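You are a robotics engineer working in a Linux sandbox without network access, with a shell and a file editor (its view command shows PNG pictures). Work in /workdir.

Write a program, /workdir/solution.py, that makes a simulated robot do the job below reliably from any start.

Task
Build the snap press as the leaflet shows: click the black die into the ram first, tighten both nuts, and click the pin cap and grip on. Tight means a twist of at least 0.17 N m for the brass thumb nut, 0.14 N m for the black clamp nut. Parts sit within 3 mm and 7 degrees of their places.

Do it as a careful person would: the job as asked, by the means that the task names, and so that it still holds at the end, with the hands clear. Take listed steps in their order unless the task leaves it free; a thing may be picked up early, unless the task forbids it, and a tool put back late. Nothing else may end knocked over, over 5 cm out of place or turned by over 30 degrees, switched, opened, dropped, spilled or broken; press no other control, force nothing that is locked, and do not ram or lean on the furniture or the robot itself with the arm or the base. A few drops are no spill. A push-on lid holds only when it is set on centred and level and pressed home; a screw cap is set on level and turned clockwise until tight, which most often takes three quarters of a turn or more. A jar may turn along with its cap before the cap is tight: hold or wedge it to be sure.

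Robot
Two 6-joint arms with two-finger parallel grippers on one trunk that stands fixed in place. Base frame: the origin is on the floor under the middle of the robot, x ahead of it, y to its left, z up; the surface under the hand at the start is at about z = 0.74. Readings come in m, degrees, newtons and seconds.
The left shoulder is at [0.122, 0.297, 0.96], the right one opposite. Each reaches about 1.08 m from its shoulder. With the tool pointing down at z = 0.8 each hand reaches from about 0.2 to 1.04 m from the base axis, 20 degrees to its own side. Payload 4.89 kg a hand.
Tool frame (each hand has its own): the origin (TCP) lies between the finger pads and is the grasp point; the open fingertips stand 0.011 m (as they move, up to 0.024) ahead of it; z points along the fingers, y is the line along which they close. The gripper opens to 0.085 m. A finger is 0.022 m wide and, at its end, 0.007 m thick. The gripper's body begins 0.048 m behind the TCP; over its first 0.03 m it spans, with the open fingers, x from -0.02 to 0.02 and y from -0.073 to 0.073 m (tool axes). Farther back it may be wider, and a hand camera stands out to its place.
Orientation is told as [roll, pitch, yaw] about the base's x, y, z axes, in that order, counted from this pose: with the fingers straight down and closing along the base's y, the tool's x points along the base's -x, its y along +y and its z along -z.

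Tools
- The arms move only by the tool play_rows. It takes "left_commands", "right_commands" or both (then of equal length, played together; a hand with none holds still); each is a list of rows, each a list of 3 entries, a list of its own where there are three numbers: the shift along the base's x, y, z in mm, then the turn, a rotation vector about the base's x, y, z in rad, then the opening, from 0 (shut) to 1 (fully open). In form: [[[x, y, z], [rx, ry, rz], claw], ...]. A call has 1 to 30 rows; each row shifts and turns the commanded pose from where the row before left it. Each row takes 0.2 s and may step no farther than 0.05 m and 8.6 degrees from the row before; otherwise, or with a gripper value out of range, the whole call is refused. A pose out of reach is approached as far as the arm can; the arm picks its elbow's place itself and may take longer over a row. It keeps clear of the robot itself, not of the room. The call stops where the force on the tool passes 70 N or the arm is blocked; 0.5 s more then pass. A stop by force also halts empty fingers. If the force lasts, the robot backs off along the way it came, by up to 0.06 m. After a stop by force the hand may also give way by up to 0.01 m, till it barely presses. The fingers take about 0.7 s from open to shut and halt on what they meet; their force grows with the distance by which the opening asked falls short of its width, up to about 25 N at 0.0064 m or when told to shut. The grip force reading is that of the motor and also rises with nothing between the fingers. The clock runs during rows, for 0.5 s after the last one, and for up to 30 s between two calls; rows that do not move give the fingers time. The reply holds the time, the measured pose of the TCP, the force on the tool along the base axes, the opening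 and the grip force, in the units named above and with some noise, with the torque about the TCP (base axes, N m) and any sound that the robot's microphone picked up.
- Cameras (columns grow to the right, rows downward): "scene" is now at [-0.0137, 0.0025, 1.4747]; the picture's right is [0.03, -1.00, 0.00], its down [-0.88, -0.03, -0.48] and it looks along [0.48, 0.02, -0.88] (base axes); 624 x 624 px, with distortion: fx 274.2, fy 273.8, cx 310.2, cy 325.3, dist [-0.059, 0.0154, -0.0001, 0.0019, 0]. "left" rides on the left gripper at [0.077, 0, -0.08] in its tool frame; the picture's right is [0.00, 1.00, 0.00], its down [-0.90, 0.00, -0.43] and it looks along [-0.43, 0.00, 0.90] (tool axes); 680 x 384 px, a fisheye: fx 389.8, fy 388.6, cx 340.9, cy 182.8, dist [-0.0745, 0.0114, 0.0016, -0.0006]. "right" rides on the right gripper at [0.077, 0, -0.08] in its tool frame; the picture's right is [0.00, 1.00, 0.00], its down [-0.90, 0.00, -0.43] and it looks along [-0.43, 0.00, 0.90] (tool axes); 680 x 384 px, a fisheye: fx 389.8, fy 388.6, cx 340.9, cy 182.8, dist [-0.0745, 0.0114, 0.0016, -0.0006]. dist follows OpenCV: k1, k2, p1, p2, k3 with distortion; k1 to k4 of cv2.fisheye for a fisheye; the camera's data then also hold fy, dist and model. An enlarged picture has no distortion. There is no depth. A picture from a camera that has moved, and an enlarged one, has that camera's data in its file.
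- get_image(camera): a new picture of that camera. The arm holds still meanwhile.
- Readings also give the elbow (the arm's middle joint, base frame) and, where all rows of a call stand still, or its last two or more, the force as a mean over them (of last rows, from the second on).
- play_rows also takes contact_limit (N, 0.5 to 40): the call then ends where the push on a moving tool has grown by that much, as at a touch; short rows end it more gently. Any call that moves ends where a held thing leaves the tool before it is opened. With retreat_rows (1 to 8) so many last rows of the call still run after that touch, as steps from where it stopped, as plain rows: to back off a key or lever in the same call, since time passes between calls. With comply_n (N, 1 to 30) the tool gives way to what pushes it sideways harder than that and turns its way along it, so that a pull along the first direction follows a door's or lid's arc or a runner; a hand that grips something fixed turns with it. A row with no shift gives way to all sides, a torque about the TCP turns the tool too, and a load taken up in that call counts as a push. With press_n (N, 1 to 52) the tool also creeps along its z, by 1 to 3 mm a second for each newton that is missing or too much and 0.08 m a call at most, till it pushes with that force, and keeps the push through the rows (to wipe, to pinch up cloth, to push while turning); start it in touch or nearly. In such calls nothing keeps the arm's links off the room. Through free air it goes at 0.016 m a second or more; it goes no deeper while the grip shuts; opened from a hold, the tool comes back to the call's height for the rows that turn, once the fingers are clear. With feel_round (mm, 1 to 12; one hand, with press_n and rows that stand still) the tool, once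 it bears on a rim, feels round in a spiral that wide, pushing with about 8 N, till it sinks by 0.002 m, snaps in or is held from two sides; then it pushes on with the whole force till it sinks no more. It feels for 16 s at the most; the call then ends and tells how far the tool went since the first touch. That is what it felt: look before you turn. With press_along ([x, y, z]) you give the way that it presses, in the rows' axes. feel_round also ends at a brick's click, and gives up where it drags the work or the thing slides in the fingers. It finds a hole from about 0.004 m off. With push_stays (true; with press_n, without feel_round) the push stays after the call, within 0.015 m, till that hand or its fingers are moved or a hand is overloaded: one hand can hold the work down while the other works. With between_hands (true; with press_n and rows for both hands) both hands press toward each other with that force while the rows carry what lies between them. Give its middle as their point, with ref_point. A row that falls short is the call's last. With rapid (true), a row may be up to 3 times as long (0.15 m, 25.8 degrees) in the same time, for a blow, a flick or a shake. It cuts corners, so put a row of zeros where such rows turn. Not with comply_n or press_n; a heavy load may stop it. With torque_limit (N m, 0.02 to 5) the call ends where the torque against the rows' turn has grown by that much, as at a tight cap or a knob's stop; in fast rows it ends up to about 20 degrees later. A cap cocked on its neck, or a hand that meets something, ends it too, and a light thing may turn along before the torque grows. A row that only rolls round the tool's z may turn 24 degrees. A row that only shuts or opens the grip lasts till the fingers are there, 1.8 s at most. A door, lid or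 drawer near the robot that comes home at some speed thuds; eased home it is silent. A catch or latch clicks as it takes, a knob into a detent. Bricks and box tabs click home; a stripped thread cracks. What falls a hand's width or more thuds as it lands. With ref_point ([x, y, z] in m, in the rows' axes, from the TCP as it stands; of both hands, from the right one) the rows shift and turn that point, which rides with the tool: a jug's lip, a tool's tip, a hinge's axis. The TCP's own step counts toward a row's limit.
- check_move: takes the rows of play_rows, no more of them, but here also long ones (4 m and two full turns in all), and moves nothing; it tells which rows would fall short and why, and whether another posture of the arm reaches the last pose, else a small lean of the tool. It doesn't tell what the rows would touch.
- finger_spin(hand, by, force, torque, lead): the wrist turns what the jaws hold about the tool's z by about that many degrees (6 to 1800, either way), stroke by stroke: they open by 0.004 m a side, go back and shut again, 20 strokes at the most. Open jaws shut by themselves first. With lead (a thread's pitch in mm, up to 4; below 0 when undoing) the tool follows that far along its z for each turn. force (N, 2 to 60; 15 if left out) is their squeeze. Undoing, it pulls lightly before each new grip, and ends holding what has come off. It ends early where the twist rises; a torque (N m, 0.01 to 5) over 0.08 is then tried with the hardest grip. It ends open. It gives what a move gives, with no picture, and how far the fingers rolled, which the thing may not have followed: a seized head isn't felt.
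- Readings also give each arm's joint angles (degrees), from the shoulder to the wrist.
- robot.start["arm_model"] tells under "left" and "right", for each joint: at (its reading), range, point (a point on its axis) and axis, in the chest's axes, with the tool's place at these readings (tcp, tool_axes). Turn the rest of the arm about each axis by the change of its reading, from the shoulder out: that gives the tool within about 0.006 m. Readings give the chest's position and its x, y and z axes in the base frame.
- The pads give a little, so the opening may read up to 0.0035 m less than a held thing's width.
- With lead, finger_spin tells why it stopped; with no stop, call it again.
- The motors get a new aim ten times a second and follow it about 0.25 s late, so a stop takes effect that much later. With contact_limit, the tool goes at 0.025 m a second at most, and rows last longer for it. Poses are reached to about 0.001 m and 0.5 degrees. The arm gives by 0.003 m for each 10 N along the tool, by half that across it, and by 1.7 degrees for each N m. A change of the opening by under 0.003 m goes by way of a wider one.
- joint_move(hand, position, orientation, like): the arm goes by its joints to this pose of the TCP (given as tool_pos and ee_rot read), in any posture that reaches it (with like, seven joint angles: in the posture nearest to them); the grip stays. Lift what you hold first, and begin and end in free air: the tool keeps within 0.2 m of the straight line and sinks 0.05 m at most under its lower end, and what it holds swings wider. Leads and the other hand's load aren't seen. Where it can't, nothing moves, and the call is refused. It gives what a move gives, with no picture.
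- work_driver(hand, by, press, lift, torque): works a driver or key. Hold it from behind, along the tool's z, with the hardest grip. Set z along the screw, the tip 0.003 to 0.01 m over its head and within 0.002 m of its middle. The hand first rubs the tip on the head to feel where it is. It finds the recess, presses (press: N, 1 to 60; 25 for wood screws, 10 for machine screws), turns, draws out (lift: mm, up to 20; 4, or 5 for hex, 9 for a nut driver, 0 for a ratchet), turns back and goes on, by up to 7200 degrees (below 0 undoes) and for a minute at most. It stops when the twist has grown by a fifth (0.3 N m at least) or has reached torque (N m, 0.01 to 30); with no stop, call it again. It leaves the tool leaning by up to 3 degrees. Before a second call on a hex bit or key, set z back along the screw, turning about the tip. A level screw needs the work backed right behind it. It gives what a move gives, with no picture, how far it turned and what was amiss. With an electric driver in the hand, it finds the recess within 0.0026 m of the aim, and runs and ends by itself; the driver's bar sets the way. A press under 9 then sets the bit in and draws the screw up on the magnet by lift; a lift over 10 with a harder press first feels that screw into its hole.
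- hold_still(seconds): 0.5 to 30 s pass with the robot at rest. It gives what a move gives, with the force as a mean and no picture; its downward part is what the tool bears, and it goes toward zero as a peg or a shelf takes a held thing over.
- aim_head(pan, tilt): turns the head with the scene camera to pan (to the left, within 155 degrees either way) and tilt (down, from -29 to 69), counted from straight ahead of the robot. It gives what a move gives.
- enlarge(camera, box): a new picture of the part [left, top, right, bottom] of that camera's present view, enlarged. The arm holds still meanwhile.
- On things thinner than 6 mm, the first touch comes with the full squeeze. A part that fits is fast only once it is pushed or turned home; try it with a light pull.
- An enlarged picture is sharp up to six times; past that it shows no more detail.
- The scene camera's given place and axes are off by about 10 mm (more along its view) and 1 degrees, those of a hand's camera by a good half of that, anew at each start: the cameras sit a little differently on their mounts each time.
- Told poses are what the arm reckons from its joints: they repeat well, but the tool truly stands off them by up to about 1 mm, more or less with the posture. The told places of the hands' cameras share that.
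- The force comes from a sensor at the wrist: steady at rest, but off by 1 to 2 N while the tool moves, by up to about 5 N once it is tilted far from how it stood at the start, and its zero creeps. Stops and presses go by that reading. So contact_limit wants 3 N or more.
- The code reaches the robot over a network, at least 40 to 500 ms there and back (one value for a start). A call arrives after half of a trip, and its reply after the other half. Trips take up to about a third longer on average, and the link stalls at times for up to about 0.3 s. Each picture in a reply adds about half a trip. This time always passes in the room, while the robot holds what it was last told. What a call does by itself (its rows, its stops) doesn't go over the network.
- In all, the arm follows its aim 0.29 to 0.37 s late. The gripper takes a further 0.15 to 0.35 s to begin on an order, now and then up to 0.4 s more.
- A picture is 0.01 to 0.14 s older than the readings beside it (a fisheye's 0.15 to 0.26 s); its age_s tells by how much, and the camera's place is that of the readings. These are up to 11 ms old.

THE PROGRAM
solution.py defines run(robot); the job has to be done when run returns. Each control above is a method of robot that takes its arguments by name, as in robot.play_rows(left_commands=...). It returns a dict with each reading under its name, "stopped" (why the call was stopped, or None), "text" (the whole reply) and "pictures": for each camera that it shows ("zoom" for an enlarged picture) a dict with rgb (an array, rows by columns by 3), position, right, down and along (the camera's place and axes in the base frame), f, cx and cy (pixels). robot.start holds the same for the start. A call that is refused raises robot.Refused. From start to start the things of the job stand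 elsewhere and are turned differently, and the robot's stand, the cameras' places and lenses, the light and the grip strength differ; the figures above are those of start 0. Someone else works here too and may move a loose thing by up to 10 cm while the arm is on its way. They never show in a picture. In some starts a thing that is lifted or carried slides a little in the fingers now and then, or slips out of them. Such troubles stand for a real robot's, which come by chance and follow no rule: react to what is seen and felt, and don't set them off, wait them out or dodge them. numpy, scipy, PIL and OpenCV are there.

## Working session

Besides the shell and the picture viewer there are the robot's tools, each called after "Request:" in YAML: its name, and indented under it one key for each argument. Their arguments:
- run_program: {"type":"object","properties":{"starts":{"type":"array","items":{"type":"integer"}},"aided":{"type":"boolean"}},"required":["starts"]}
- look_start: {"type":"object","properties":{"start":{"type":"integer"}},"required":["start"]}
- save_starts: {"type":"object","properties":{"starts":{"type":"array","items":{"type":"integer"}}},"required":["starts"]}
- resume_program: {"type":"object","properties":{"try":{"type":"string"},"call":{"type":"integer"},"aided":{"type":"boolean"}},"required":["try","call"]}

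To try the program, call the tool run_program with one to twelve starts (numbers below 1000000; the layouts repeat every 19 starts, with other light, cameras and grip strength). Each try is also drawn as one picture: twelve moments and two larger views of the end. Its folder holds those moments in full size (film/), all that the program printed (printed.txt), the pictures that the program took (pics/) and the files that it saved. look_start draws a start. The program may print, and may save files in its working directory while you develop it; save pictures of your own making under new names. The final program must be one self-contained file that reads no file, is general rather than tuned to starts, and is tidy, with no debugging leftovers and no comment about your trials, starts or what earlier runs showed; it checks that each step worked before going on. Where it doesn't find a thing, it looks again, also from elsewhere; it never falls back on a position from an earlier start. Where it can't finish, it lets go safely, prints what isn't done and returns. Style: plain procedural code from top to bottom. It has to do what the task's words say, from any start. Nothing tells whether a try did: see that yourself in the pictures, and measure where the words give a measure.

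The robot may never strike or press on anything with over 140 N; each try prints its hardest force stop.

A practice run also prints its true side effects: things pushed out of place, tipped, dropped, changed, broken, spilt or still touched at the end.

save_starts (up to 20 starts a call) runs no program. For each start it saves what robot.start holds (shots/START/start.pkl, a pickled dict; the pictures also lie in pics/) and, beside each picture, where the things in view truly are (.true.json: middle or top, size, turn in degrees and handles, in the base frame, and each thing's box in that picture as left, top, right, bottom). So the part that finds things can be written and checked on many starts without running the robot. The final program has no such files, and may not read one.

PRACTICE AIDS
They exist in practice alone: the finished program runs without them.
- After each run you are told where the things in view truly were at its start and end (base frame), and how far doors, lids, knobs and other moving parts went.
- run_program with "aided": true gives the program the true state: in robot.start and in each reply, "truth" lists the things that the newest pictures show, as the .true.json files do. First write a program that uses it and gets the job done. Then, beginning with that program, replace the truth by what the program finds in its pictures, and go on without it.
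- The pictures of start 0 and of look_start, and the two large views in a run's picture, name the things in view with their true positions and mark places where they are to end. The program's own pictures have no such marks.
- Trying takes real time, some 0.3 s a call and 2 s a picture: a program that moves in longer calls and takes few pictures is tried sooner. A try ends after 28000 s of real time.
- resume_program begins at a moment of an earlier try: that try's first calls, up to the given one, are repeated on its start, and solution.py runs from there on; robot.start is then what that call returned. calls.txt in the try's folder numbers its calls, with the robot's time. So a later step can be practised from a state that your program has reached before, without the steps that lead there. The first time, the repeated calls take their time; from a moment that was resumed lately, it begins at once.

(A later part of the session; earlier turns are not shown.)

```bash
cd /workdir; cmp solution.py /tmp/final_054.py && echo same; ls -d runs/054_*; for d in runs/054_*; do echo "== $d"; wc -l $d/calls.txt; cat $d/printed.txt | head -40; done
```

```text
same
runs/054_start95000
runs/054_start95001
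runs/054_start95002
runs/054_start95003
runs/054_start95004
runs/054_start95005
runs/054_start95007
runs/054_start95008
runs/054_start95009
runs/054_start95012
runs/054_start95015
runs/054_start95017
== runs/054_start95000
645 runs/054_start95000/calls.txt
The thumb nut takes a twist of 0.38 N m.
The clamp nut takes a twist of 0.31 N m.
The snap press is built.
== runs/054_start95001
632 runs/054_start95001/calls.txt
The thumb nut takes a twist of 0.39 N m.
The clamp nut takes a twist of 0.32 N m.
The snap press is built.
== runs/054_start95002
641 runs/054_start95002/calls.txt
The thumb nut takes a twist of 0.38 N m.
The clamp nut takes a twist of 0.30 N m.
The snap press is built.
== runs/054_start95003
634 runs/054_start95003/calls.txt
The thumb nut takes a twist of 0.37 N m.
The clamp nut takes a twist of 0.30 N m.
The snap press is built.
== runs/054_start95004
728 runs/054_start95004/calls.txt
The thumb nut takes a twist of 0.37 N m.
The clamp nut takes a twist of 0.41 N m.
The snap press is built.
== runs/054_start95005
618 runs/054_start95005/calls.txt
The thumb nut takes a twist of 0.38 N m.
The clamp nut takes a twist of 0.32 N m.
The snap press is built.
== runs/054_start95007
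669 runs/054_start95007/calls.txt
The thumb nut takes a twist of 0.37 N m.
The clamp nut takes a twist of 0.32 N m.
The snap press is built.
== runs/054_start95008
611 runs/054_start95008/calls.txt
The thumb nut takes a twist of 0.38 N m.
The clamp nut takes a twist of 0.30 N m.
The snap press is built.
== runs/054_start95009
701 runs/054_start95009/calls.txt
The thumb nut takes a twist of 0.37 N m.
The clamp nut takes a twist of 0.36 N m.
The snap press is built.
== runs/054_start95012
606 runs/054_start95012/calls.txt
The thumb nut takes a twist of 0.36 N m.
The clamp nut takes a twist of 0.33 N m.
The snap press is built.
== runs/054_start95015
660 runs/054_start95015/calls.txt
The thumb nut takes a twist of 0.36 N m.
The clamp nut takes a twist of 0.35 N m.
The snap press is built.
== runs/054_start95017
595 runs/054_start95017/calls.txt
The thumb nut takes a twist of 0.39 N m.
The clamp nut takes a twist of 0.33 N m.
The snap press is built.
```

```bash
cd /workdir; d=$(ls -d runs/054_* | head -1); ls $d; head -30 $d/calls.txt | cut -c1-250; grep -n "print(" solution.py; grep -n -E "open\(|pickle|imwrite|truth|np\.load|np\.save" solution.py
```

```text
calls.txt
film
film.png
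pics
printed.txt
solution.py
1 0.3 s check_move
2 3.5 s play_rows
3 3.7 s check_move
4 9.8 s play_rows
5 11.1 s aim_head
6 11.3 s get_image
7 12.9 s aim_head
8 13.1 s get_image
9 13.8 s enlarge
10 14.1 s enlarge
11 14.4 s enlarge
12 14.7 s enlarge
13 15.0 s enlarge
14 15.3 s enlarge
15 15.7 s enlarge
16 16.0 s enlarge
17 30.1 s play_rows
18 30.3 s check_move
19 36.3 s play_rows
20 36.5 s enlarge
21 36.8 s check_move
22 41.2 s play_rows
23 41.4 s enlarge
24 41.8 s check_move
25 45.9 s play_rows
26 46.1 s enlarge
27 46.5 s check_move
28 50.3 s play_rows
29 50.5 s enlarge
30 50.8 s check_move
2129:            print(f"The {name} takes a twist of {twist:.2f} N m.")
2330:        print(f"Trouble: {trouble}.")
2350:            print("Not done: " + "; ".join(words for words, _ in STEPS[done:]) + ".")
2353:    print("The snap press is built.")
```

```bash
cd /workdir; grep -n "^def \|^class " solution.py | sed -n 1,200p; sed -n 2290,2353p solution.py
```

```text
27:def unit(v):
32:def turn(axis, degrees):
36:def pose(place=(0, 0, 0), axes=None):
44:def inv(T):
48:def apply(T, points):
52:def shifted(T, by):
56:def turned(T, R, about):
60:def nudged(T, step):
65:def rotvec(R):
69:def angle(a, b):
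73:def swing(a, b):
81:def level(degrees):
85:def heading(v):
89:def wrap(degrees):
95:def loft(loops, T=np.eye(4), closed=True):
115:def ring(radius, z, n=28):
120:def square(half_x, half_y, z):
124:def lathe(profile, T=np.eye(4), n=28):
129:def prism(outline, z0, z1, T=np.eye(4)):
136:def box(x0, x1, y0, y1, z0, z1):
140:def soft_box(x0, x1, y0, y1, z0, z1, r):
151:def mouth(radius, place, facing):
159:def join(*pieces):
163:def only(shape, chosen):
168:def surface(shape, spacing):
181:def patch(x0, x1, z0, z1, y=0.0):
187:def rests(hull, centre, spins):
203:def part(shape, colour, grams, centre, holds, spins=False):
212:def turned_part(profile, colour, grams, centre, holds, *marks):
219:def ruling(xs, ys):
230:def coils(shape):
238:def cradle(x, y, gap, bed, top):
329:def project(view, points):
348:def spot_at(view, uv, height):
354:def pixels_per_mm(view, point):
361:def inside(view, uv, margin=0):
367:def sample(image, uv):
372:def hidden(points, eye, tri):
385:def outline(shape, T, view, screens=None, most=260, rough=False):
402:def across(shape, T, view, index):
410:def silhouette(view, shape, T):
419:def softened(view, halvings):
429:def edginess(view, uv, normal, offsets, blur, line=False):
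442:def match(view, uv, normal, reach, scale, line):
457:def adjust(staged, spread, reaches, x=None, most=260):
485:def support(view, shape, T, screens=None, within=0.3):
495:def plan_view(views, low, high, scale):
512:def cropped(view, uv, half, zoom):
523:def hue(view, colour):
545:def scan(view, shape, colour, points, poses, middle, size, window):
572:def arm_sizes(model, chest):
581:def posture(hand, T):
609:def tip(opening):
614:def gripper(opening):
629:def finger_mesh(hand, T):
637:def corners(low, high):
641:def box_gap(points, low, high):
649:def floor(points, rim=1):
655:def headroom(T, opening, count):
663:def arm_cloud(hand, T, opening):
672:def obstacles(*but, hand=None):
679:def clearance(hand, T, opening, cloud, load=None):
698:def order(name, **arguments):
708:def tool(hand):
713:def opening_of(hand):
717:def force_on(hand):
721:def rows_along(hand, path, stride=np.inf, twist=np.inf):
733:def play(hand, path, stride=45, twist=8.4, rest=1, **options):
744:def set_claw(hand, opening):
749:def shift_by(hand, by, stride=15, **options):
753:def move_both(by):
760:def settle(hand, goal, way):
770:def between(hand, A, B, long_way, bowed):
790:def reachable(hand, path):
799:def column(T, a, b):
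804:def routes(hand, goal, cloud):
824:def travel(hand, goal):
841:def edge_away(hand):
853:def get_to(hand, goal):
865:def can_finish(hand, goal):
873:def go(hand, goal):
878:def park(hand):
887:def told_pose(picture):
892:def view_of(camera, picture):
905:def whole_view(camera):
910:def lens_at(camera, T=None):
916:def close_view(camera, points, margin=8):
928:def viewpoint(hand, target, distance, yaw, slant):
935:def begin(robot):
968:def tint(view, points):
974:def mat_points():
980:def fixtures(view, P, lines=True):
987:def refixed(view, fix):
991:def find_board(view):
1009:def align_scene(views, reaches, lines):
1019:def find_leaflet(view):
1038:def move_world(P):
1047:def align_hands(views):
1073:def middle(name, T):
1077:def grounded(name, T, eye):
1087:def tipped(name, T):
1098:def may_lean(name, T):
1106:def nearest_rest(name, T):
1115:def fit(views, name, T, spread, reaches, screens=None):
1123:def grain(view, T, screens):
1137:def coil_lead(view, T, screens):
1144:def likeness(view, name, T, screens=None, loose=False):
1163:def fit_loose(view, name, T, lean, screens):
1177:def identify(view, name, uv, window, screens=None, guess=None):
1212:def blobs(view, colour, known):
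1226:def search(view, names, screens=None):
1248:def overlap(name, T, other, U):
1254:def screens_for(view, *but):
1268:def scene_tiles():
1274:def take_stock(view, names):
1285:def take_viewpoint(hand, target, distance, yaws, slants):
1295:def wide_view(hand):
1300:def seek(names):
1319:def locate(names):
1325:def survey():
1365:def pad_places(spots, centre, grams, reach):
1383:def grasps(name):
1404:def station(name, T, cloud, hands=HANDS, way=None, suits=None, extra=0.0):
1442:def backed(W, by):
1447:def look_into(name, place, h, g):
1477:def free_spots(name, cloud):
1494:def resting(name, spot, down, yaw):
1501:def stopovers(name, cloud, hands, downs=None, drop=0):
1519:def plan(name, goals, hands, own_side=False):
1557:def box_of(name, T, margin=0):
1562:def aligned(name, T, like):
1569:def upending(name, T, like):
1574:def apart(name, T, U):
1580:def look_at_loose(hand, name):
1608:def holding(hand):
1613:def look_in_hand(hand):
1643:def grip(hand, width):
1650:def ungrip(hand, by=8):
1659:def seize(hand, name, g, W):
1683:def back_off(hand, name):
1691:def seat_of(name, base=None):
1698:def pose_of(name):
1702:def engaged(name, T):
1711:def draw_out(hand):
1718:def take(hand, name, g, W):
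1734:def carry(hand, W):
1748:def feel_down(hand):
1761:def set_down(hand, W):
1777:def lay_aside(hand):
1792:def lies_otherwise(name, hands):
1803:def make_room(name, hands):
1814:def bring(name, goals, pick=True):
1842:def tool_for(hand, seat):
1848:def region(name):
1854:def vantage(hand, name, hover):
1870:def sight(hand, name):
1885:def relax(hand, idle):
1895:def push_home(hand, W, way, push):
1910:def slide_in(hand, seat, way, depth, push=10, slack=4.5):
1925:def click_in(hand, seat, way, depth):
1940:def probe_in(hand, seat, way, depth):
1952:def seat_stations(name, hands=HANDS, suits=None, beside=()):
1959:def install(name, enter=slide_in, goals=None, start=None):
1997:def withdraw(hand):
2004:def confirm(hand, name):
2023:def axial(W, G):
2028:def free_sweep(hand, W, width):
2040:def run_down(hand, sweep, step):
2055:def start_on_stud(hand, seat, way, depth):
2067:def on_stud(name):
2075:def screw_on(name, pitch):
2095:def pinch_round(name, aim):
2124:def tighten(name, tight):
2136:def leaning(towards, degrees):
2142:def ram_stands(name):
2151:def click_die():
2171:def put_on(name, push=10):
2178:def put_head_on():
2183:def rest_on_spring(hand, seat, way, depth):
2194:def put_ram_in():
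2207:def line_up_eye():
2233:def pin_stations():
2238:def cap_stations(pin_tool):
2244:def hinge_lever():
2256:def back_pin():
2269:def click_cap():
2280:def click_grip():
2289:def free_hands():
2324:def attempt(action):
2334:def perform(step):
2345:def run(robot):
    """Lets go of a part that stays in its place by itself, lays any other aside, and parks both hands."""
    for hand in ("right", "left") if S["busy"] == "left" else HANDS:
        if S["held"][hand] and not holding(hand):
            look_in_hand(hand)
        if S["held"][hand] and engaged(S["held"][hand][0], tool(hand) @ S["held"][hand][1]):
            if S["held"][hand][0] in ("thumb nut", "clamp nut") or S["busy"] == hand == "right":
                withdraw(hand)
            else:
                draw_out(hand)
        S["busy"] = None if S["busy"] == hand else S["busy"]
        lay_aside(hand)
    S["busy"] = None
    for hand in HANDS:
        park(hand)


STEPS = [
    ("find the kit", survey),
    ("click the black die into the ram", click_die),
    ("put the brass die in the anvil", lambda: put_on("brass die")),
    ("lay the edge guide over the studs", lambda: put_on("edge guide")),
    ("screw the thumb nut on", lambda: screw_on("thumb nut", 1.0)),
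    ("tighten the thumb nut", lambda: tighten("thumb nut", 0.17)),
    ("put the head on the column", put_head_on),
    ("screw the clamp nut on", lambda: screw_on("clamp nut", 1.25)),
    ("tighten the clamp nut", lambda: tighten("clamp nut", 0.14)),
    ("stand the spring on the head", lambda: put_on("spring", 4)),
    ("put the ram through the spring", put_ram_in),
    ("pin the lever to the head", hinge_lever),
    ("click the cap on the pin", click_cap),
    ("click the grip on the lever", click_grip),
]


def attempt(action):
    """Runs the action; False, with the trouble printed, if it could not be finished."""
    try:
        action()
        return True
    except (RuntimeError, LookupError, TypeError, ValueError, S["robot"].Refused) as trouble:
        print(f"Trouble: {trouble}.")
        return False


def perform(step):
    """Does a step, and starts it afresh if it goes wrong; True once it has worked."""
    S["barred"] = []
    for _ in range(5):
        if attempt(step):
            return True
        if not any(attempt(free_hands) for _ in range(3)):
            break
    return False


def run(robot):
    """Builds the press, step by step; a step that cannot be done ends the job with the hands empty and clear."""
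    begin(robot)
    for done, (_, step) in enumerate(STEPS):
        if not perform(step):
            print("Not done: " + "; ".join(words for words, _ in STEPS[done:]) + ".")
            return
    attempt(free_hands)
    print("The snap press is built.")
```

```bash
cd /workdir; for d in runs/054_*; do echo "== $d $(tail -1 $d/calls.txt)"; awk '{print $4}' $d/calls.txt | sort | uniq -c | tr '\n' ' '; echo; done; awk 'NF>4' runs/054_*/calls.txt | awk '{$1="";$2="";$3="";print}' | sort | uniq -c | sort -rn | head; cat dev/trace.py | head -120; cat build.sh
```

```text
== runs/054_start95000 645 1335.5 s play_rows
      2 aim_head      96 check_move     104 enlarge       2 get_image     441 play_rows 
== runs/054_start95001 632 1553.5 s play_rows
      2 aim_head      93 check_move     101 enlarge       2 get_image     434 play_rows 
== runs/054_start95002 641 1469.2 s play_rows
      2 aim_head      95 check_move     102 enlarge       2 get_image     440 play_rows 
== runs/054_start95003 634 1438.4 s play_rows
      2 aim_head      93 check_move     100 enlarge       2 get_image     437 play_rows 
== runs/054_start95004 728 1540.1 s play_rows
      2 aim_head     112 check_move     142 enlarge       2 get_image     470 play_rows 
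== runs/054_start95005 618 1515.7 s play_rows
      2 aim_head      91 check_move      99 enlarge       2 get_image     424 play_rows 
== runs/054_start95007 669 1542.2 s play_rows
      2 aim_head     100 check_move     107 enlarge       2 get_image     458 play_rows 
== runs/054_start95008 611 1320.2 s play_rows
      2 aim_head      91 check_move      99 enlarge       2 get_image     417 play_rows 
== runs/054_start95009 701 1471.2 s play_rows
      2 aim_head      98 check_move     114 enlarge       2 get_image     485 play_rows 
== runs/054_start95012 606 1337.2 s play_rows
      2 aim_head      90 check_move      96 enlarge       2 get_image     416 play_rows 
== runs/054_start95015 660 1327.4 s play_rows
      2 aim_head      96 check_move     104 enlarge       2 get_image     456 play_rows 
== runs/054_start95017 595 1221.1 s play_rows
      2 aim_head      89 check_move      97 enlarge       2 get_image     405 play_rows 
# ---- tracing
LOG=dict(calls=0,views=0,marks=[],verbose=False)
_order,_close_view,_plan,_likeness,_look_in_hand,_look_at_loose=order,close_view,plan,likeness,look_in_hand,look_at_loose
def say(*a): print(*a,flush=True); open('log.txt','a').write(' '.join(str(x) for x in a)+'\n')
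def note(*a): open('log.txt','a').write(f"  [{LOG['calls']} {S['reading']['clock']:.0f}s] "+' '.join(str(x) for x in a)+'\n')
def local(T): return apply(inv(S['press']),T[:3,3])
def order(name,**k):
    LOG['calls']+=1
    r=_order(name,**k)
    if name=='check_move' and 'fall short' in r['text']: note('check_move',r['text'][-230:].replace('\n',' '))
    if name not in('enlarge','get_image','check_move','aim_head') and (r['stopped'] or r.get('heard') or (set(k)-{'left_commands','right_commands','torque_limit','seconds'} and k.get('contact_limit')!=7)):
        h=LOG['hand']=k.get('hand') or ('left' if 'left_commands' in k else 'right' if 'right_commands' in k else LOG.get('hand','right'))
        note(name,h,{a:b for a,b in k.items() if 'commands' not in a and a!='hand'},'at',local(tool(h)),'F',force_on(h),'M',np.array(r[h+'_torque']),'op %.1f'%opening_of(h),
             {a:str(b)[:50 if a=='stopped' else 200] for a,b in r.items() if b and not a.startswith(('left','right','chest','head','stopped ')) and a not in('text','pictures','truth','clock')})
    return r
def close_view(*a,**k):
    v=_close_view(*a,**k); LOG['views']+=1; v['id']=LOG['views']; keep(f"v{v['id']}",v); LOG['view']=v; return v
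def mark(name,T,text=''):
    LOG['marks'].append((LOG['view']['id'],name,T,text)); pickle.dump(LOG['marks'],open('marks.pkl','wb'))
def plan(name,*a):
    t=time.time(); r=_plan(name,*a); note('plan',name,r and (r[0],round(angle(r[2][:3,2],-Z)),round(angle(r[3][:3,2],-Z)),'last' if r[4] else 'stop'),'%.1fs'%(time.time()-t)); return r
def look_in_hand(h):
    n,H=S['held'][h]; ok=_look_in_hand(h)
    if ok:
        v=LOG['view']; H2=S['held'][h][1]; l=_likeness(v,n,v['tool']@H2,finger_mesh(h,v['tool']))
        note('in hand',n,'v%d'%v['id'],'l %.2f'%l,'mid',middle(n,H2),'d',middle(n,H2)-middle(n,H),np.degrees(rotvec(H2[:3,:3]@H[:3,:3].T)),'op %.1f'%opening_of(h),'Fz %.1f'%force_on(h)[2],'tool',(inv(tool(h))@v['tool'])[:3,3]); mark(n,v['tool']@H2,'held %.2f'%l)
    else: say('LOST',n,opening_of(h))
    return ok
def look_at_loose(h,n):
    old=S['at'][n]; d=_look_at_loose(h,n); v=LOG['view']; T=S['at'][n]; l=_likeness(v,n,T,screens_for(v,n))
    note('loose',n,'v%d'%v['id'],'l %.2f'%l,'moved %.1f'%d,middle(n,T)-middle(n,old),'at',local(T),'tilt %.1f'%angle(T[:3,2],Z)); mark(n,T,'loose %.2f'%l); return d
def checkpoint(name):
    order('hold_still',seconds=0.5); S['log']=(LOG['calls'],LOG['views']); dump(name); say('==',name,'call',LOG['calls'],'t %.0f'%S['reading']['clock'])
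def restore(robot,path):
    S.clear(); S.update(pickle.load(open(path,'rb'))); S.update(robot=robot,reading=robot.start); LOG['calls'],LOG['views']=S['log']; S['stand']=surface(STAND,20); S.setdefault('idle',{}); S.setdefault('barred',[]); S.setdefault('taken',{}); S.setdefault('clicked',False); S.setdefault('looks',0)

_play=play
def play(hand,path,*a,**k):
    r=_play(hand,path,*a,**k)
    if LOG['verbose']: note('play',hand,'off',tool(hand)[:3,3]-path[-1][:3,3],np.degrees(rotvec(tool(hand)[:3,:3]@path[-1][:3,:3].T)),'F',force_on(hand),'op %.1f'%opening_of(hand))
    return r
_sight,_slide_in,_vantage=sight,slide_in,vantage
def vantage(h,n,hover):
    T=_vantage(h,n,hover); note('vantage',n,(T-hover)[:3,3],'tool z',hover[:3,2],'x',hover[:3,0]); return T
def sight(h,n):
    on=SEATS[n][0]; old=pose_of(on); T=_sight(h,n); v=LOG['view']; s=support(v,PARTS[on]['shape'],T,screens_for(v,on))
    note('sight',on,'v%d'%v['id'],'s %.2f n %d'%(s.mean(),len(s)),'d seat',(seat_of(n,T)[0]-seat_of(n,old)[0])[:3,3],np.degrees(rotvec(T[:3,:3]@old[:3,:3].T))); mark(on,T,'sight %.2f'%s.mean()); return T
def slide_in(h,seat,*a,**k):
    r=_slide_in(h,seat,*a,**k); n,H=S['held'][h]; note('slid',n,r,'off',(tool(h)@H-seat)[:3,3],'origin',local(tool(h)@H),'load',force_on(h)-S['idle'][h]); return r
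install.__defaults__=(slide_in,None,None)
_confirm,_pinch_round,_line_up_eye,_fit=confirm,pinch_round,line_up_eye,fit
def confirm(h,n):
    seat=seat_of(n)[0]; old=S['at'][n]; k=LOG['views']+1
    try: _confirm(h,n)
    finally:
        v=loadv('v%d'%k); T=S['at'].get(n,old); s=support(v,PARTS[n]['shape'],T,screens_for(v,n),0.5); LOG['view']=v
        note('confirm',n,'v%d'%k,'s %.2f n %d'%(s.mean(),len(s)),local(T),'off seat',middle(n,T)-middle(n,seat),'tilt %.1f'%angle(T[:3,2],seat[:3,2]),'yaw %.1f'%wrap(heading(T[:3,0])-heading(seat[:3,0]))); mark(n,T,'confirm')
_move_both=move_both
def move_both(by):
    _move_both(by); LOG.setdefault('pinch',[]).append('/'.join('%.0f,%.0f'%tuple((force_on(h)-S['idle'][h])@S['press'][:3,:2]*[-SIDE[h],SIDE[h]]) for h in HANDS))
def pinch_round(*a):
    LOG['pinch']=[]; r=_pinch_round(*a); note('pinch',a,'%.3f'%r,*LOG['pinch']); return r
def fit(views,n,T,*a,**k):
    U=_fit(views,n,T,*a,**k)
    if LOG.get('fits'): note('  fit',n,'v%d'%views[0]['id'],local(U),'d',(U-T)[:3,3],np.degrees(rotvec(U[:3,:3]@T[:3,:3].T))); mark(n,U,'fit')
    return U
def line_up_eye():
    LOG['fits']=True
    try: _line_up_eye()
    finally: LOG['fits']=False
def shot(h,n,T=None):
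    T=S['at'][n] if T is None else T; v=close_view(h,box_of(n,T,12)); sc=screens_for(v,n); U=fit([v],n,T,[1.5,1.5,1.5,2,2,2],(3,2,1.4,1,.7,.5),sc)
    note('shot',n,'v%d'%v['id'],'l %.2f'%_likeness(v,n,U,sc),local(U),'d',(U-T)[:3,3],np.degrees(rotvec(U[:3,:3]@T[:3,:3].T))); mark(n,U,'shot'); return U
def stereo(hand,names,at=(-20,0,120),dist=230,ways=((-80,50),(-30,45),(0,20))):
    views=[]
    for yaw,slant in ways:
        if travel(hand,viewpoint(hand,apply(S['press'],at),dist,SIDE[hand]*yaw,slant)):
            views.append(close_view(hand,np.vstack([box_of(n,S['at'][n],5) for n in names])))
            for n in names:
                v=views[-1]; T=fit([v],n,S['at'][n],[1.5,1.5,1.5,2,2,2],(3,2,1.4,1,.7,.5),screens_for(v,n)); note('  one',n,local(T),np.degrees(rotvec(T[:3,:3]@seat_of(n)[0][:3,:3].T))); mark(n,T,'stereo')
    for n in names:
        T0=S['at'][n]; c=pose(middle(n,T0)); moved=lambda x:nudged(c,x)@inv(c)@T0
        T=moved(adjust(lambda x:[(v,PARTS[n]['shape'],moved(x),screens_for(v,n)) for v in views],[2,2,2,.03,.03,.03],(3,2,1.4,1,.7,.5)))
        note('stereo',n,local(T),np.degrees(rotvec(T[:3,:3]@seat_of(n)[0][:3,:3].T))); S['at'][n]=T
_push_home=push_home
def push_home(h,W,way,push):
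    k=LOG['calls']; r=_push_home(h,W,way,push); note('push','short %.1f'%r,'calls',LOG['calls']-k,'aside',(tool(h)-W)[:3,3]+r*way,'load',force_on(h)-S['idle'][h]); return r
_get_to,_make_room,_lay_aside=get_to,make_room,lay_aside
def get_to(h,g):
    r=_get_to(h,g)
    if not r: note('NOWAY',h,local(g),g[:3,2]); S['goal']=(h,g); dump('noway%d'%LOG['calls'])
    return r
def make_room(n,h):
    note('ROOM',n,local(S['at'][n])); dump('room%d'%LOG['calls']); return _make_room(n,h)
def lay_aside(h):
    if S['held'][h]: note('ASIDE',S['held'][h][0])
    return _lay_aside(h)
#!/bin/bash
# build.sh [dev file]: with a dev file, adds the helpers and that file; without, builds the final program
cd /workdir
if [ -n "$1" ]; then cat src/*.py dev/devkit.py "$@" > solution.py; else cat src/*.py > solution.py; fi
python3 -m py_compile solution.py && wc -l solution.py
```

View /workdir/runs/054_start95004/film.png

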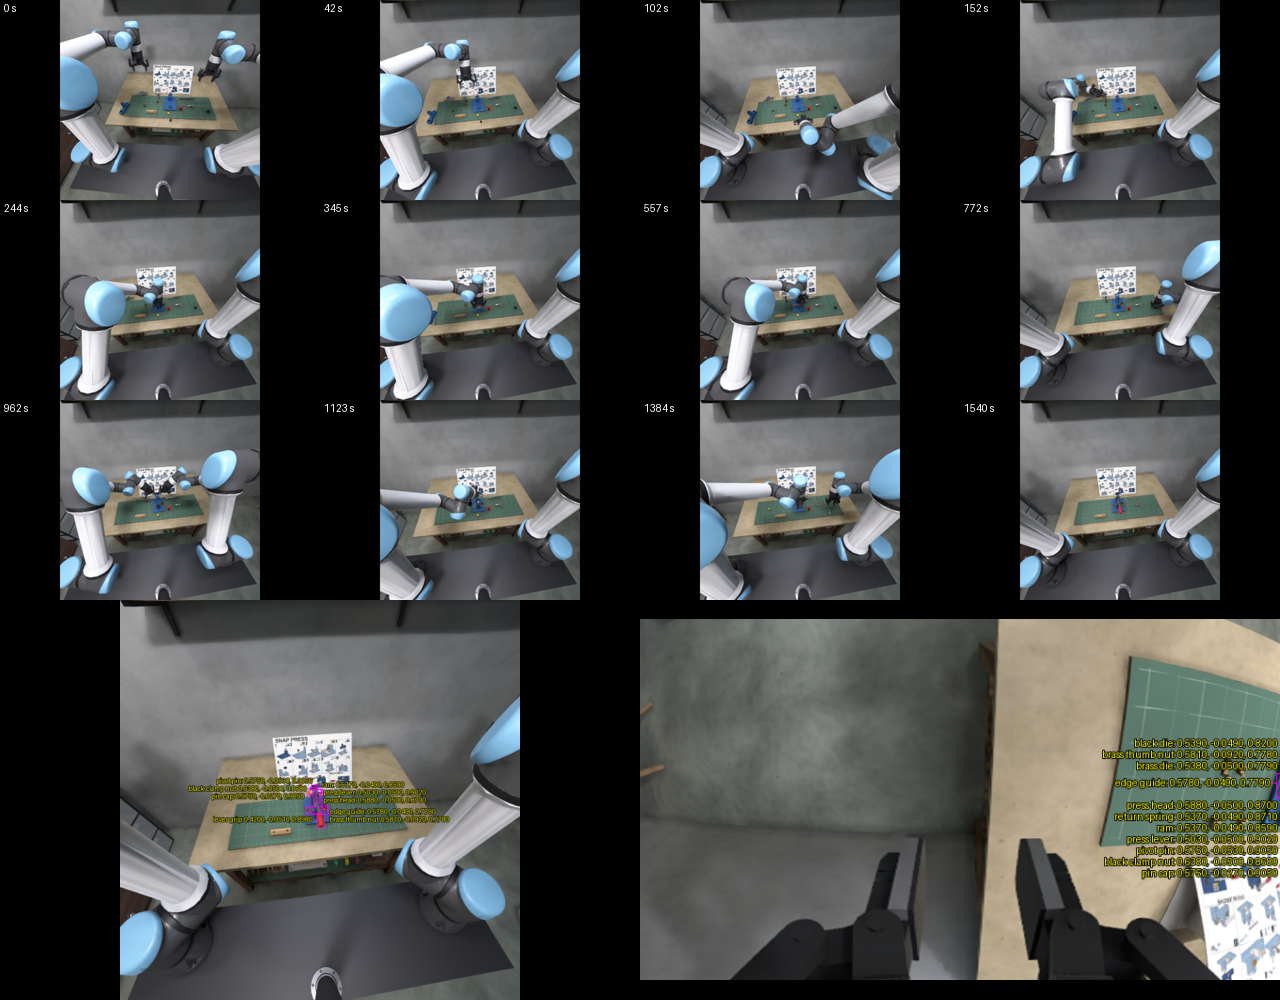

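```bash
cd /workdir; sed -n 1265,1362p solution.py; sed -n 1576,1842p solution.py
```

```text
    return tri[(uv.max(1) > 0).all(1) & (uv.min(1) < view["rgb"].shape[1::-1]).all(1)]


def scene_tiles():
    """Enlarged pictures from the scene camera that cover the board and the table around it."""
    return [close_view("scene", apply(S["press"], corners([x - 150, y - 145, 0], [x + 150, y + 145, 40])), 2)
            for x in (-140, 160) for y in (420, 140, -140, -420)]


def take_stock(view, names):
    """Looks for the named parts in a view, twice, as one part may hide another; returns those not found."""
    for _ in range(2):
        found = search(view, names, screens_for(view, *names)) if names else {}
        S["at"].update(found)
        names = [name for name in names if name not in found]
        if not found:
            break
    return names


def take_viewpoint(hand, target, distance, yaws, slants):
    """Takes the hand's camera to the first of these viewpoints that it can reach; False if there is none."""
    cloud = obstacles(hand=OTHER[hand])
    for T in (viewpoint(hand, target, distance, yaw, slant) for slant in slants for yaw in yaws):
        if posture(hand, T)[0] > 3 and clearance(hand, T, 85, cloud) > 20 and travel(hand, T):
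            set_claw(hand, 85)
            return True
    return False


def wide_view(hand):
    """As much as the hand's camera takes in, without distortion."""
    return close_view(hand, apply(tool(hand), corners([-200, -200, 81], [200, 200, 81])))


def seek(names):
    """Finds the named parts anew: with the scene camera, then with each hand's camera from several places."""
    for name in names:
        S["at"].pop(name, None)
    free = [hand for hand in HANDS if not S["held"][hand]]
    for hand in free:
        park(hand)
    names = take_stock(plan_view(scene_tiles(), [-285, -560], [300, 560], 1.6), names)
    for x, y in ((-170, 350), (-170, 90), (90, 350), (90, 130), (-60, 540), (-60, 230)):
        for hand in free:
            target = apply(S["press"], [x, SIDE[hand] * y, 0])
            yaws = heading(target - S["arm"][hand]["base"]) + np.array([0, 45, -45, 90, -90, 135, -135])
            if names and take_viewpoint(hand, target, 360, yaws, (8, 20, 32)):
                names = take_stock(wide_view(hand), names)
                park(hand)
    if names:
        raise RuntimeError("not found: " + ", ".join(names))


def locate(names):
    """Seeks those of the named parts whose places are not known."""
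    if set(names) - set(S["at"]):
        seek([name for name in names if name not in S["at"]])


def survey():
    """Finds the board, the leaflet and every part, and how the three cameras really sit."""
    for hand in HANDS:
        park(hand)
    order("aim_head", pan=0, tilt=56)
    S["press"] = find_board(whole_view("scene"))
    sight = S["press"][:3, 3] - S["lens"]["scene"]["T"][:3, 3]
    order("aim_head", pan=float(heading(sight)), tilt=float(90 - angle(sight, -Z)))
    view = whole_view("scene")
    S["press"] = find_board(view)
    for depth in (0, 30, -30):
        S["fix"]["scene"] = pose([0, 0, depth])
        view, = align_scene([view], (20, 14, 10, 7, 5, 4, 3), False)
        tiles = align_scene(scene_tiles(), (5, 3, 2, 1), True)
        if np.concatenate([support(*fixtures(tile, S["press"])[2], 0.6) for tile in tiles]).mean() > 0.6:
            break
    else:
        raise RuntimeError("the board does not look as it should")
    plan = plan_view(tiles, [-285, -560], [300, 560], 1.6)
    S["mat"]["scene"] = tint(plan, mat_points())
    S["leaflets"] = [T for T in [find_leaflet(plan)] if T is not None]
    S["at"] = {name: S["press"] @ T for name, T in CRADLED.items()}
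    missing = take_stock(plan, [name for name in PARTS if name not in (*CRADLED, "frame", "ram with die")])
    views = []
    for hand in HANDS:
        set_claw(hand, 85)
        for y, yaw, slant, distance in ((110, 0, 8, 400), (50, -80, 25, 340), (40, 0, 45, 330), (50, 80, 22, 340)):
            target = apply(S["press"], [-40, SIDE[hand] * y, 0])
            if travel(hand, viewpoint(hand, target, distance, SIDE[hand] * yaw, slant)):
                views.append(wide_view(hand))
                S["mat"].setdefault(hand, tint(views[-1], mat_points()))
        park(hand)
    if len(S["mat"]) < 3 or align_hands(views) < 0.25:
        raise RuntimeError("the hands' cameras do not make out the frame")
    if missing:
        attempt(lambda: seek(missing))


    points = PARTS[name]["skin"]
    return np.linalg.norm(apply(aligned(name, T, U), points) - apply(U, points), axis=1).max()


def look_at_loose(hand, name):
    """Measures a loose part with the hand's camera, or seeks it if it is gone; returns how far off it lay."""
    old = S["at"][name]
    view = close_view(hand, box_of(name, old, 22))
    screens, eye, points = screens_for(view, name), view["T"][:3, 3], apply(old, PARTS[name]["skin"])
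    if (points[:, 2] - floor(points, 3)).min() > 4 or not inside(view, project(view, middle(name, old))):
        T = fit([view], name, old, [3, 3, 0.7, 0.5, 0.5, 0.5], (4, 3, 2, 1, 0.6, 0.4), screens)
        seen = support(view, PARTS[name]["shape"], T, screens, 0.5)
        best = max(likeness(view, name, T, screens), seen.mean() * (len(seen) > 25)), T
    else:
        best = identify(view, name, project(view, middle(name, old)), 8 + 0.15 * PARTS[name]["size"], screens, old)
        lean = 8 if may_lean(name, best[1]) else 0.2
        T = fit([view], name, best[1], [2, 2, 0.4 + 0.15 * lean, lean, lean, 3], (1, 0.7, 0.5, 0.4), screens)
        rest = nearest_rest(name, T)
        if np.linalg.norm(rotvec(rest)) < np.radians(3.5 if PARTS[name]["spins"] else 2):
            T = grounded(name, turned(T, rest, middle(name, T)), eye)
            T = fit([view], name, T, [2, 2, 0.4, 0.2, 0.2, 3], (0.7, 0.5, 0.4), screens)
        best = likeness(view, name, T, screens, True), T
    T = best[1] @ upending(name, best[1], old)
    if best[0] > (0.6 if apart(name, T, old) < 4 else 0.8):
        S["at"][name] = aligned(name, T, old) if angle(T[:3, 2], old[:3, 2]) < 45 else T
    else:
        del S["at"][name]
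        if angle(lens_at(hand)["T"][:3, 2], -Z) > 55 or take_stock(wide_view(hand), [name]):
            seek([name])
    return apart(name, S["at"][name], old)


def holding(hand):
    """Whether the fingers still stand apart by the width of what they took."""
    return -5 < opening_of(hand) - S["width"][hand] < 2.5


def look_in_hand(hand):
    """Measures how the part sits in the fingers, where it may have slid or swung; False if it is gone."""
    name, H = S["held"][hand]
    if not holding(hand):
        S["held"][hand] = None
        ungrip(hand, 4)
        return False
    view = close_view(hand, box_of(name, tool(hand) @ H, 7))
    base, info, pads = view["tool"], PARTS[name], (tip(S["width"][hand]) - 7) * Z
    screens, centre = finger_mesh(hand, base), middle(name, base @ H)
    swung = [base @ turned(H, turn(Y, a), pads) for a in range(-90, 91, 5)]
    ranked = scan(view, info["shape"], info["colour"], info["cloud"], swung, centre, info["size"], 14)[:4]
    down, scale = inv(base)[:3, :3] @ view["T"][:3, 1], pixels_per_mm(view, centre)
    starts = [(shifted(H, by * Y), [1, 0.5, 0.8, 0.01, 0.04, 0.01]) for by in (0, 1.1, -1.1)]
    starts += [(shifted(H, by * Z), [0.7, 0.7, 4, 0.01, 0.06, 0.01]) for by in (3, 6, -4)]
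    starts += [(shifted(inv(base) @ T, down * by[1] / scale), [6, 0.7, 6, 0.01, 0.1, 0.01]) for _, T, by in ranked]
    best, reaches = (0.5, H), (2.5, 2, 1.4, 1, 0.7, 0.5, 0.35, 0.25)
    for start, spread in starts:
        moved = lambda x: nudged(pose(pads), x) @ pose(-pads) @ start
        U = moved(adjust(lambda x: [(view, info["shape"], base @ moved(x), screens)], spread, reaches))
        slip, swing_by = np.abs(apply(U @ inv(H), pads) - pads), np.linalg.norm(rotvec(U[:3, :3] @ H[:3, :3].T))
        score = likeness(view, name, base @ U, screens)
        unmoved = score > 0.75 and spread[2] < 1 and np.hypot(*slip[::2]) < 1.8
        score = score + 0.1 * unmoved - min(slip @ [0.03, 0.01, 0.012] + 0.2 * swing_by, 0.2)
        if score > best[0]:
            best = score, U
    S["held"][hand] = name, best[1]
    return True


def grip(hand, width):
    """Shuts the fingers on something that wide; True if they met it."""
    S["width"][hand] = width
    set_claw(hand, width - 9)
    return holding(hand)


def ungrip(hand, by=8):
    """Opens the fingers by a little; what they held stays where it is."""
    if S["held"][hand]:
        name, H = S["held"][hand]
        S["at"][name] = tool(hand) @ H
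    set_claw(hand, S["width"][hand] + by)
    S["held"][hand], S["width"][hand] = None, 0


def seize(hand, name, g, W):
    """Shuts the fingers on a part with grasp g, the tool about at W; False if it lies otherwise, or is not met."""
    G, width, cloud = grasps(name)[0][g], grasps(name)[1][g], obstacles(name)
    room = lambda spare: min(headroom(W, width + spare, None) + 1,
                             *(clearance(hand, backed(W, by), width + spare, cloud) for by in (0, 14, 35)))
    park(OTHER[hand])
    S["claw"][hand] = width + next((spare for spare, least in ((26, 9), (14, 4), (10, 4)) if room(spare) > least), 7)
    if not get_to(hand, backed(W, HOVER)) or look_at_loose(hand, name) > 4 + 0.04 * PARTS[name]["size"]:
        return False
    T = aligned(name, S["at"][name], W @ inv(G))
    W = shifted(T @ G, max(1.2 - headroom(T @ G, width, 2), 0) * Z)
    if not can_finish(hand, W):
        return False
    play(hand, [backed(W, 24)], stride=30)
    if play(hand, [W], stride=5, contact_limit=7)["stopped"] or not grip(hand, width):
        back_off(hand, name)
        return False
    del S["at"][name]
    H = inv(tool(hand)) @ T
    H = turned(H, swing(H[:3, :3] @ G[:3, 1], Y), np.zeros(3))
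    S["held"][hand] = name, shifted(H, -apply(H, G[:3, 3])[1] * Y)
    return True


def back_off(hand, name):
    """Opens the fingers after a grasp that failed, and looks where the part is now."""
    set_claw(hand, max(S["claw"][hand], opening_of(hand) + 14))
    S["width"][hand] = 0
    play(hand, [backed(S["aim"][hand], HOVER)], stride=25)
    look_at_loose(hand, name)


def seat_of(name, base=None):
    """A part's pose in its place, the way in, and how many mm before its seat it enters."""
    on, offset, way, depth, _ = SEATS[name]
    base = pose_of(on) if base is None else base
    return base @ offset, base[:3, :3] @ way, depth


def pose_of(name):
    return S["press"] if name == "frame" else S["at"][name]


def engaged(name, T):
    """Whether a part at T is in its place, or part of the way in."""
    if name not in SEATS or SEATS[name][0] not in (*S["at"], "frame"):
        return False
    seat, way, depth = seat_of(name)
    aside = np.linalg.norm(np.cross(middle(name, T) - middle(name, seat), way))
    return apart(name, T @ upending(name, T, seat), seat) < depth + 3 and aside < 5


def draw_out(hand):
    """Draws the held part back out of its place."""
    name, H = S["held"][hand]
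    seat, way, depth = seat_of(name)
    shift_by(hand, -(middle(name, tool(hand) @ H) - middle(name, seat)) @ way * way - (depth + 15) * way, 4)


def take(hand, name, g, W):
    """Picks a part up; False if it did not come along."""
    if not seize(hand, name, g, W):
        return False
    W, T = S["aim"][hand], tool(hand) @ S["held"][hand][1]
    S["taken"][hand] = W
    if engaged(name, T):
        draw_out(hand)
    else:
        play(hand, [shifted(W, h * Z) for h in (2, 5, 12, 45)], stride=15)
    if not look_in_hand(hand):
        S["at"][name] = T
        back_off(hand, name)
    return bool(S["held"][hand])


def carry(hand, W):
    """Takes the held part to the tool pose W and measures it there; False if there is no way, or if it fell."""
    name = S["held"][hand][0]
    try:
        arrived = get_to(hand, W)
    except RuntimeError:
        if holding(hand):
            raise
    if look_in_hand(hand):
        return arrived
    seek([name])
    return False


def feel_down(hand):
    """Lowers the held part by small steps till it bears on something, and lets go of it."""
    name, idle = S["held"][hand][0], force_on(hand)
    for _ in range(18):
        shift_by(hand, -0.55 * Z, rest=2)
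        if (force_on(hand) - idle)[2] > 1.4:
            break
    ungrip(hand, 12)
    S["at"][name] = grounded(name, S["at"][name], middle(name, S["at"][name]) + Z)
    play(hand, [backed(S["aim"][hand], 12), backed(S["aim"][hand], HOVER)], stride=15)
    look_at_loose(hand, name)


def set_down(hand, W):
    """Lowers the held part on to the board, the tool about at W, and lets go; False if it is still in the hand."""
    name, H = S["held"][hand]
    T = W @ H
    if carry(hand, shifted(W, 30 * Z)):
        H = S["held"][hand][1]
        T = turned(W @ H, nearest_rest(name, W @ H), middle(name, T))
        if name == "ram with die":  # The flange has to touch first: a push from the side would unlatch the die.
            T = turned(T, swing(T[:3, 2], T[:3, 2] + 0.07 * Z), middle(name, T))
        gap = apply(T, PARTS[name]["skin"])[:, 2].min() - S["press"][2, 3]
        W = shifted(T @ inv(H), (3 - min(gap, headroom(T @ inv(H), S["width"][hand], 3))) * Z)
        play(hand, [shifted(W, h * Z) for h in (6, 4, 2, 0)], stride=5, twist=4, rest=3, contact_limit=7)
        feel_down(hand)
    return not S["held"][hand]


def lay_aside(hand):
    """Sets what the hand holds down on a free spot, turned as it was when it was taken, or else on what is under it."""
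    if S["held"][hand]:
        name, H = S["held"][hand]
        cloud, W = obstacles(), S["taken"][hand]
        spots = sorted(free_spots(name, cloud), key=lambda spot: -SIDE[hand] * (spot - S["press"][:3, 3])[1])
        for spot in spots + [middle(name, W @ H)]:
            there = shifted(W, (spot - middle(name, W @ H)) * [1, 1, 0])
            free = posture(hand, there)[0] > 1 and clearance(hand, there, S["width"][hand] + 12, cloud) > 1
            if free and set_down(hand, there):
                return
        shift_by(hand, (TABLE - tool(hand)[2, 3]) * Z, 3, contact_limit=6)
        feel_down(hand)


def lies_otherwise(name, hands):
    """Looks at a loose part once more, each time from another side; True if it does not lie as was thought."""
    target = middle(name, S["at"][name])
    S["looks"] += 1
    for hand in sorted(hands, key=lambda hand: -SIDE[hand] * target[1]):
        yaws = heading(target - S["arm"][hand]["base"]) + 50 * S["looks"] + np.arange(0, 360, 45)
        if take_viewpoint(hand, target, 250, yaws, (28, 15)):
            return look_at_loose(hand, name) > 4
    return False


def make_room(name, hands):
    """Moves the nearest loose neighbour of a part that no hand can get at to a free spot."""
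    gaps = {other: cKDTree(apply(T, PARTS[other]["cloud"])).query(apply(S["at"][name], PARTS[name]["skin"]))[0].min()
            for other, T in S["at"].items() if other != name and not engaged(other, T)}
    for other in sorted((other for other in gaps if gaps[other] < 75), key=gaps.get):
        leg = plan(other, stopovers(other, obstacles(), hands), hands)
        if leg:
            return take(leg[0], other, *leg[1:3]) and (set_down(leg[0], leg[3]) or lay_aside(leg[0]))
    raise RuntimeError(f"no hand can take the {name} to its place")


def bring(name, goals, pick=True):
    """Gets the part into a hand so that it can go to one of goals(); returns the hand and the tool's pose there.

    Without pick, the part is only laid where a hand can take it up so while the other one is busy at the frame.
    """
    latched, hands = S["clicked"], [hand for hand in HANDS if hand != S["busy"]]
    for _ in range(12):
        locate([name])
        leg = plan(name, goals(), hands, bool(S["busy"]) or not pick)
        if not leg:
            if not lies_otherwise(name, hands):
                make_room(name, hands)
            continue
        hand, g, W, then, last = leg
        if last and not pick:
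            return hand, then
        if take(hand, name, g, W):
            if last:
                return hand, then
            if not set_down(hand, then):
                lay_aside(hand)
        if latched and not S["clicked"]:
            raise RuntimeError(f"a latch came undone as the {name} was moved")
    raise RuntimeError(f"the {name} cannot be picked up")


# ---------------------------------------------------------------- putting parts in place

def tool_for(hand, seat):
```

```bash
cd /workdir; ls runs/054_start95004/pics | head -20; ls runs/054_start95004/pics | wc -l; python3 - <<'E'
import glob,itertools
for d in sorted(glob.glob('runs/054_*')):
    L=[l.split() for l in open(d+'/calls.txt')]
    out=[]
    for k,g in itertools.groupby(L,key=lambda l:l[3] in('enlarge','get_image')):
        g=list(g)
        if k and len(g)>=3: out.append((int(g[0][0]),g[0][1],len(g)))
    print(d,out)
E
```

```text
000_left.json
000_left.png
000_right.json
000_right.png
000_scene.json
000_scene.png
008_scene.json
008_scene.png
010_scene.json
010_scene.png
011_zoom.json
011_zoom.png
012_zoom.json
012_zoom.png
013_zoom.json
013_zoom.png
014_zoom.json
014_zoom.png
015_zoom.json
015_zoom.png
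294
runs/054_start95000 [(8, '13.1', 9)]
runs/054_start95001 [(8, '16.2', 9)]
runs/054_start95002 [(8, '15.2', 9)]
runs/054_start95003 [(8, '14.5', 9)]
runs/054_start95004 [(8, '13.3', 9), (103, '204.3', 8), (146, '276.3', 8), (168, '310.9', 8), (315, '702.5', 8)]
runs/054_start95005 [(8, '15.9', 9)]
runs/054_start95007 [(8, '14.4', 9)]
runs/054_start95008 [(8, '13.8', 9)]
runs/054_start95009 [(8, '12.9', 9), (48, '87.5', 8)]
runs/054_start95012 [(8, '14.1', 9)]
runs/054_start95015 [(8, '12.6', 9)]
runs/054_start95017 [(8, '12.1', 9)]
```

```bash
cd /workdir; python3 - <<'E'
import glob,cv2,numpy as np,os
def sheet(d,calls,out):
    L=[l.split() for l in open(d+'/calls.txt')]
    pc=[int(l[0]) for l in L if l[3] in('enlarge','get_image')]
    files=sorted(f for f in glob.glob(d+'/pics/*.png') if not os.path.basename(f).startswith('000'))
    print(d,len(pc),len(files))
    m=dict(zip(pc,files)); rows=[]
    for c in calls:
        before=[k for k in pc if k<c][-3:]; after=[k for k in pc if k>=c+8][:3]
        row=[]
        for k in before+after:
            im=cv2.imread(m[k]); s=min(300/im.shape[1],260/im.shape[0]); im=cv2.resize(im,None,fx=s,fy=s,interpolation=cv2.INTER_AREA)
            t=np.zeros((262,302,3),np.uint8); t[:im.shape[0],:im.shape[1]]=im
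            cv2.putText(t,f"{d[-5:]} {k} {'pre' if k<c else 'post'}",(4,16),0,0.5,(0,255,255),1); row.append(t)
        rows.append(np.hstack(row))
        print(c,[ (l[0],l[3]) for l in L[c-9:c-1]])
    return rows
rows=sheet('runs/054_start95004',[103,146,168,315],0)+sheet('runs/054_start95009',[48],0)
cv2.imwrite('/tmp/seeks054.png',np.vstack(rows))
E
```

```text
runs/054_start95004 144 144
103 [('95', 'play_rows'), ('96', 'enlarge'), ('97', 'check_move'), ('98', 'play_rows'), ('99', 'play_rows'), ('100', 'check_move'), ('101', 'play_rows'), ('102', 'play_rows')]
146 [('138', 'play_rows'), ('139', 'play_rows'), ('140', 'enlarge'), ('141', 'check_move'), ('142', 'play_rows'), ('143', 'play_rows'), ('144', 'check_move'), ('145', 'play_rows')]
168 [('160', 'play_rows'), ('161', 'play_rows'), ('162', 'enlarge'), ('163', 'check_move'), ('164', 'play_rows'), ('165', 'play_rows'), ('166', 'check_move'), ('167', 'play_rows')]
315 [('307', 'play_rows'), ('308', 'play_rows'), ('309', 'enlarge'), ('310', 'check_move'), ('311', 'play_rows'), ('312', 'play_rows'), ('313', 'check_move'), ('314', 'play_rows')]
runs/054_start95009 116 116
48 [('40', 'play_rows'), ('41', 'enlarge'), ('42', 'check_move'), ('43', 'play_rows'), ('44', 'enlarge'), ('45', 'check_move'), ('46', 'play_rows'), ('47', 'play_rows')]
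```

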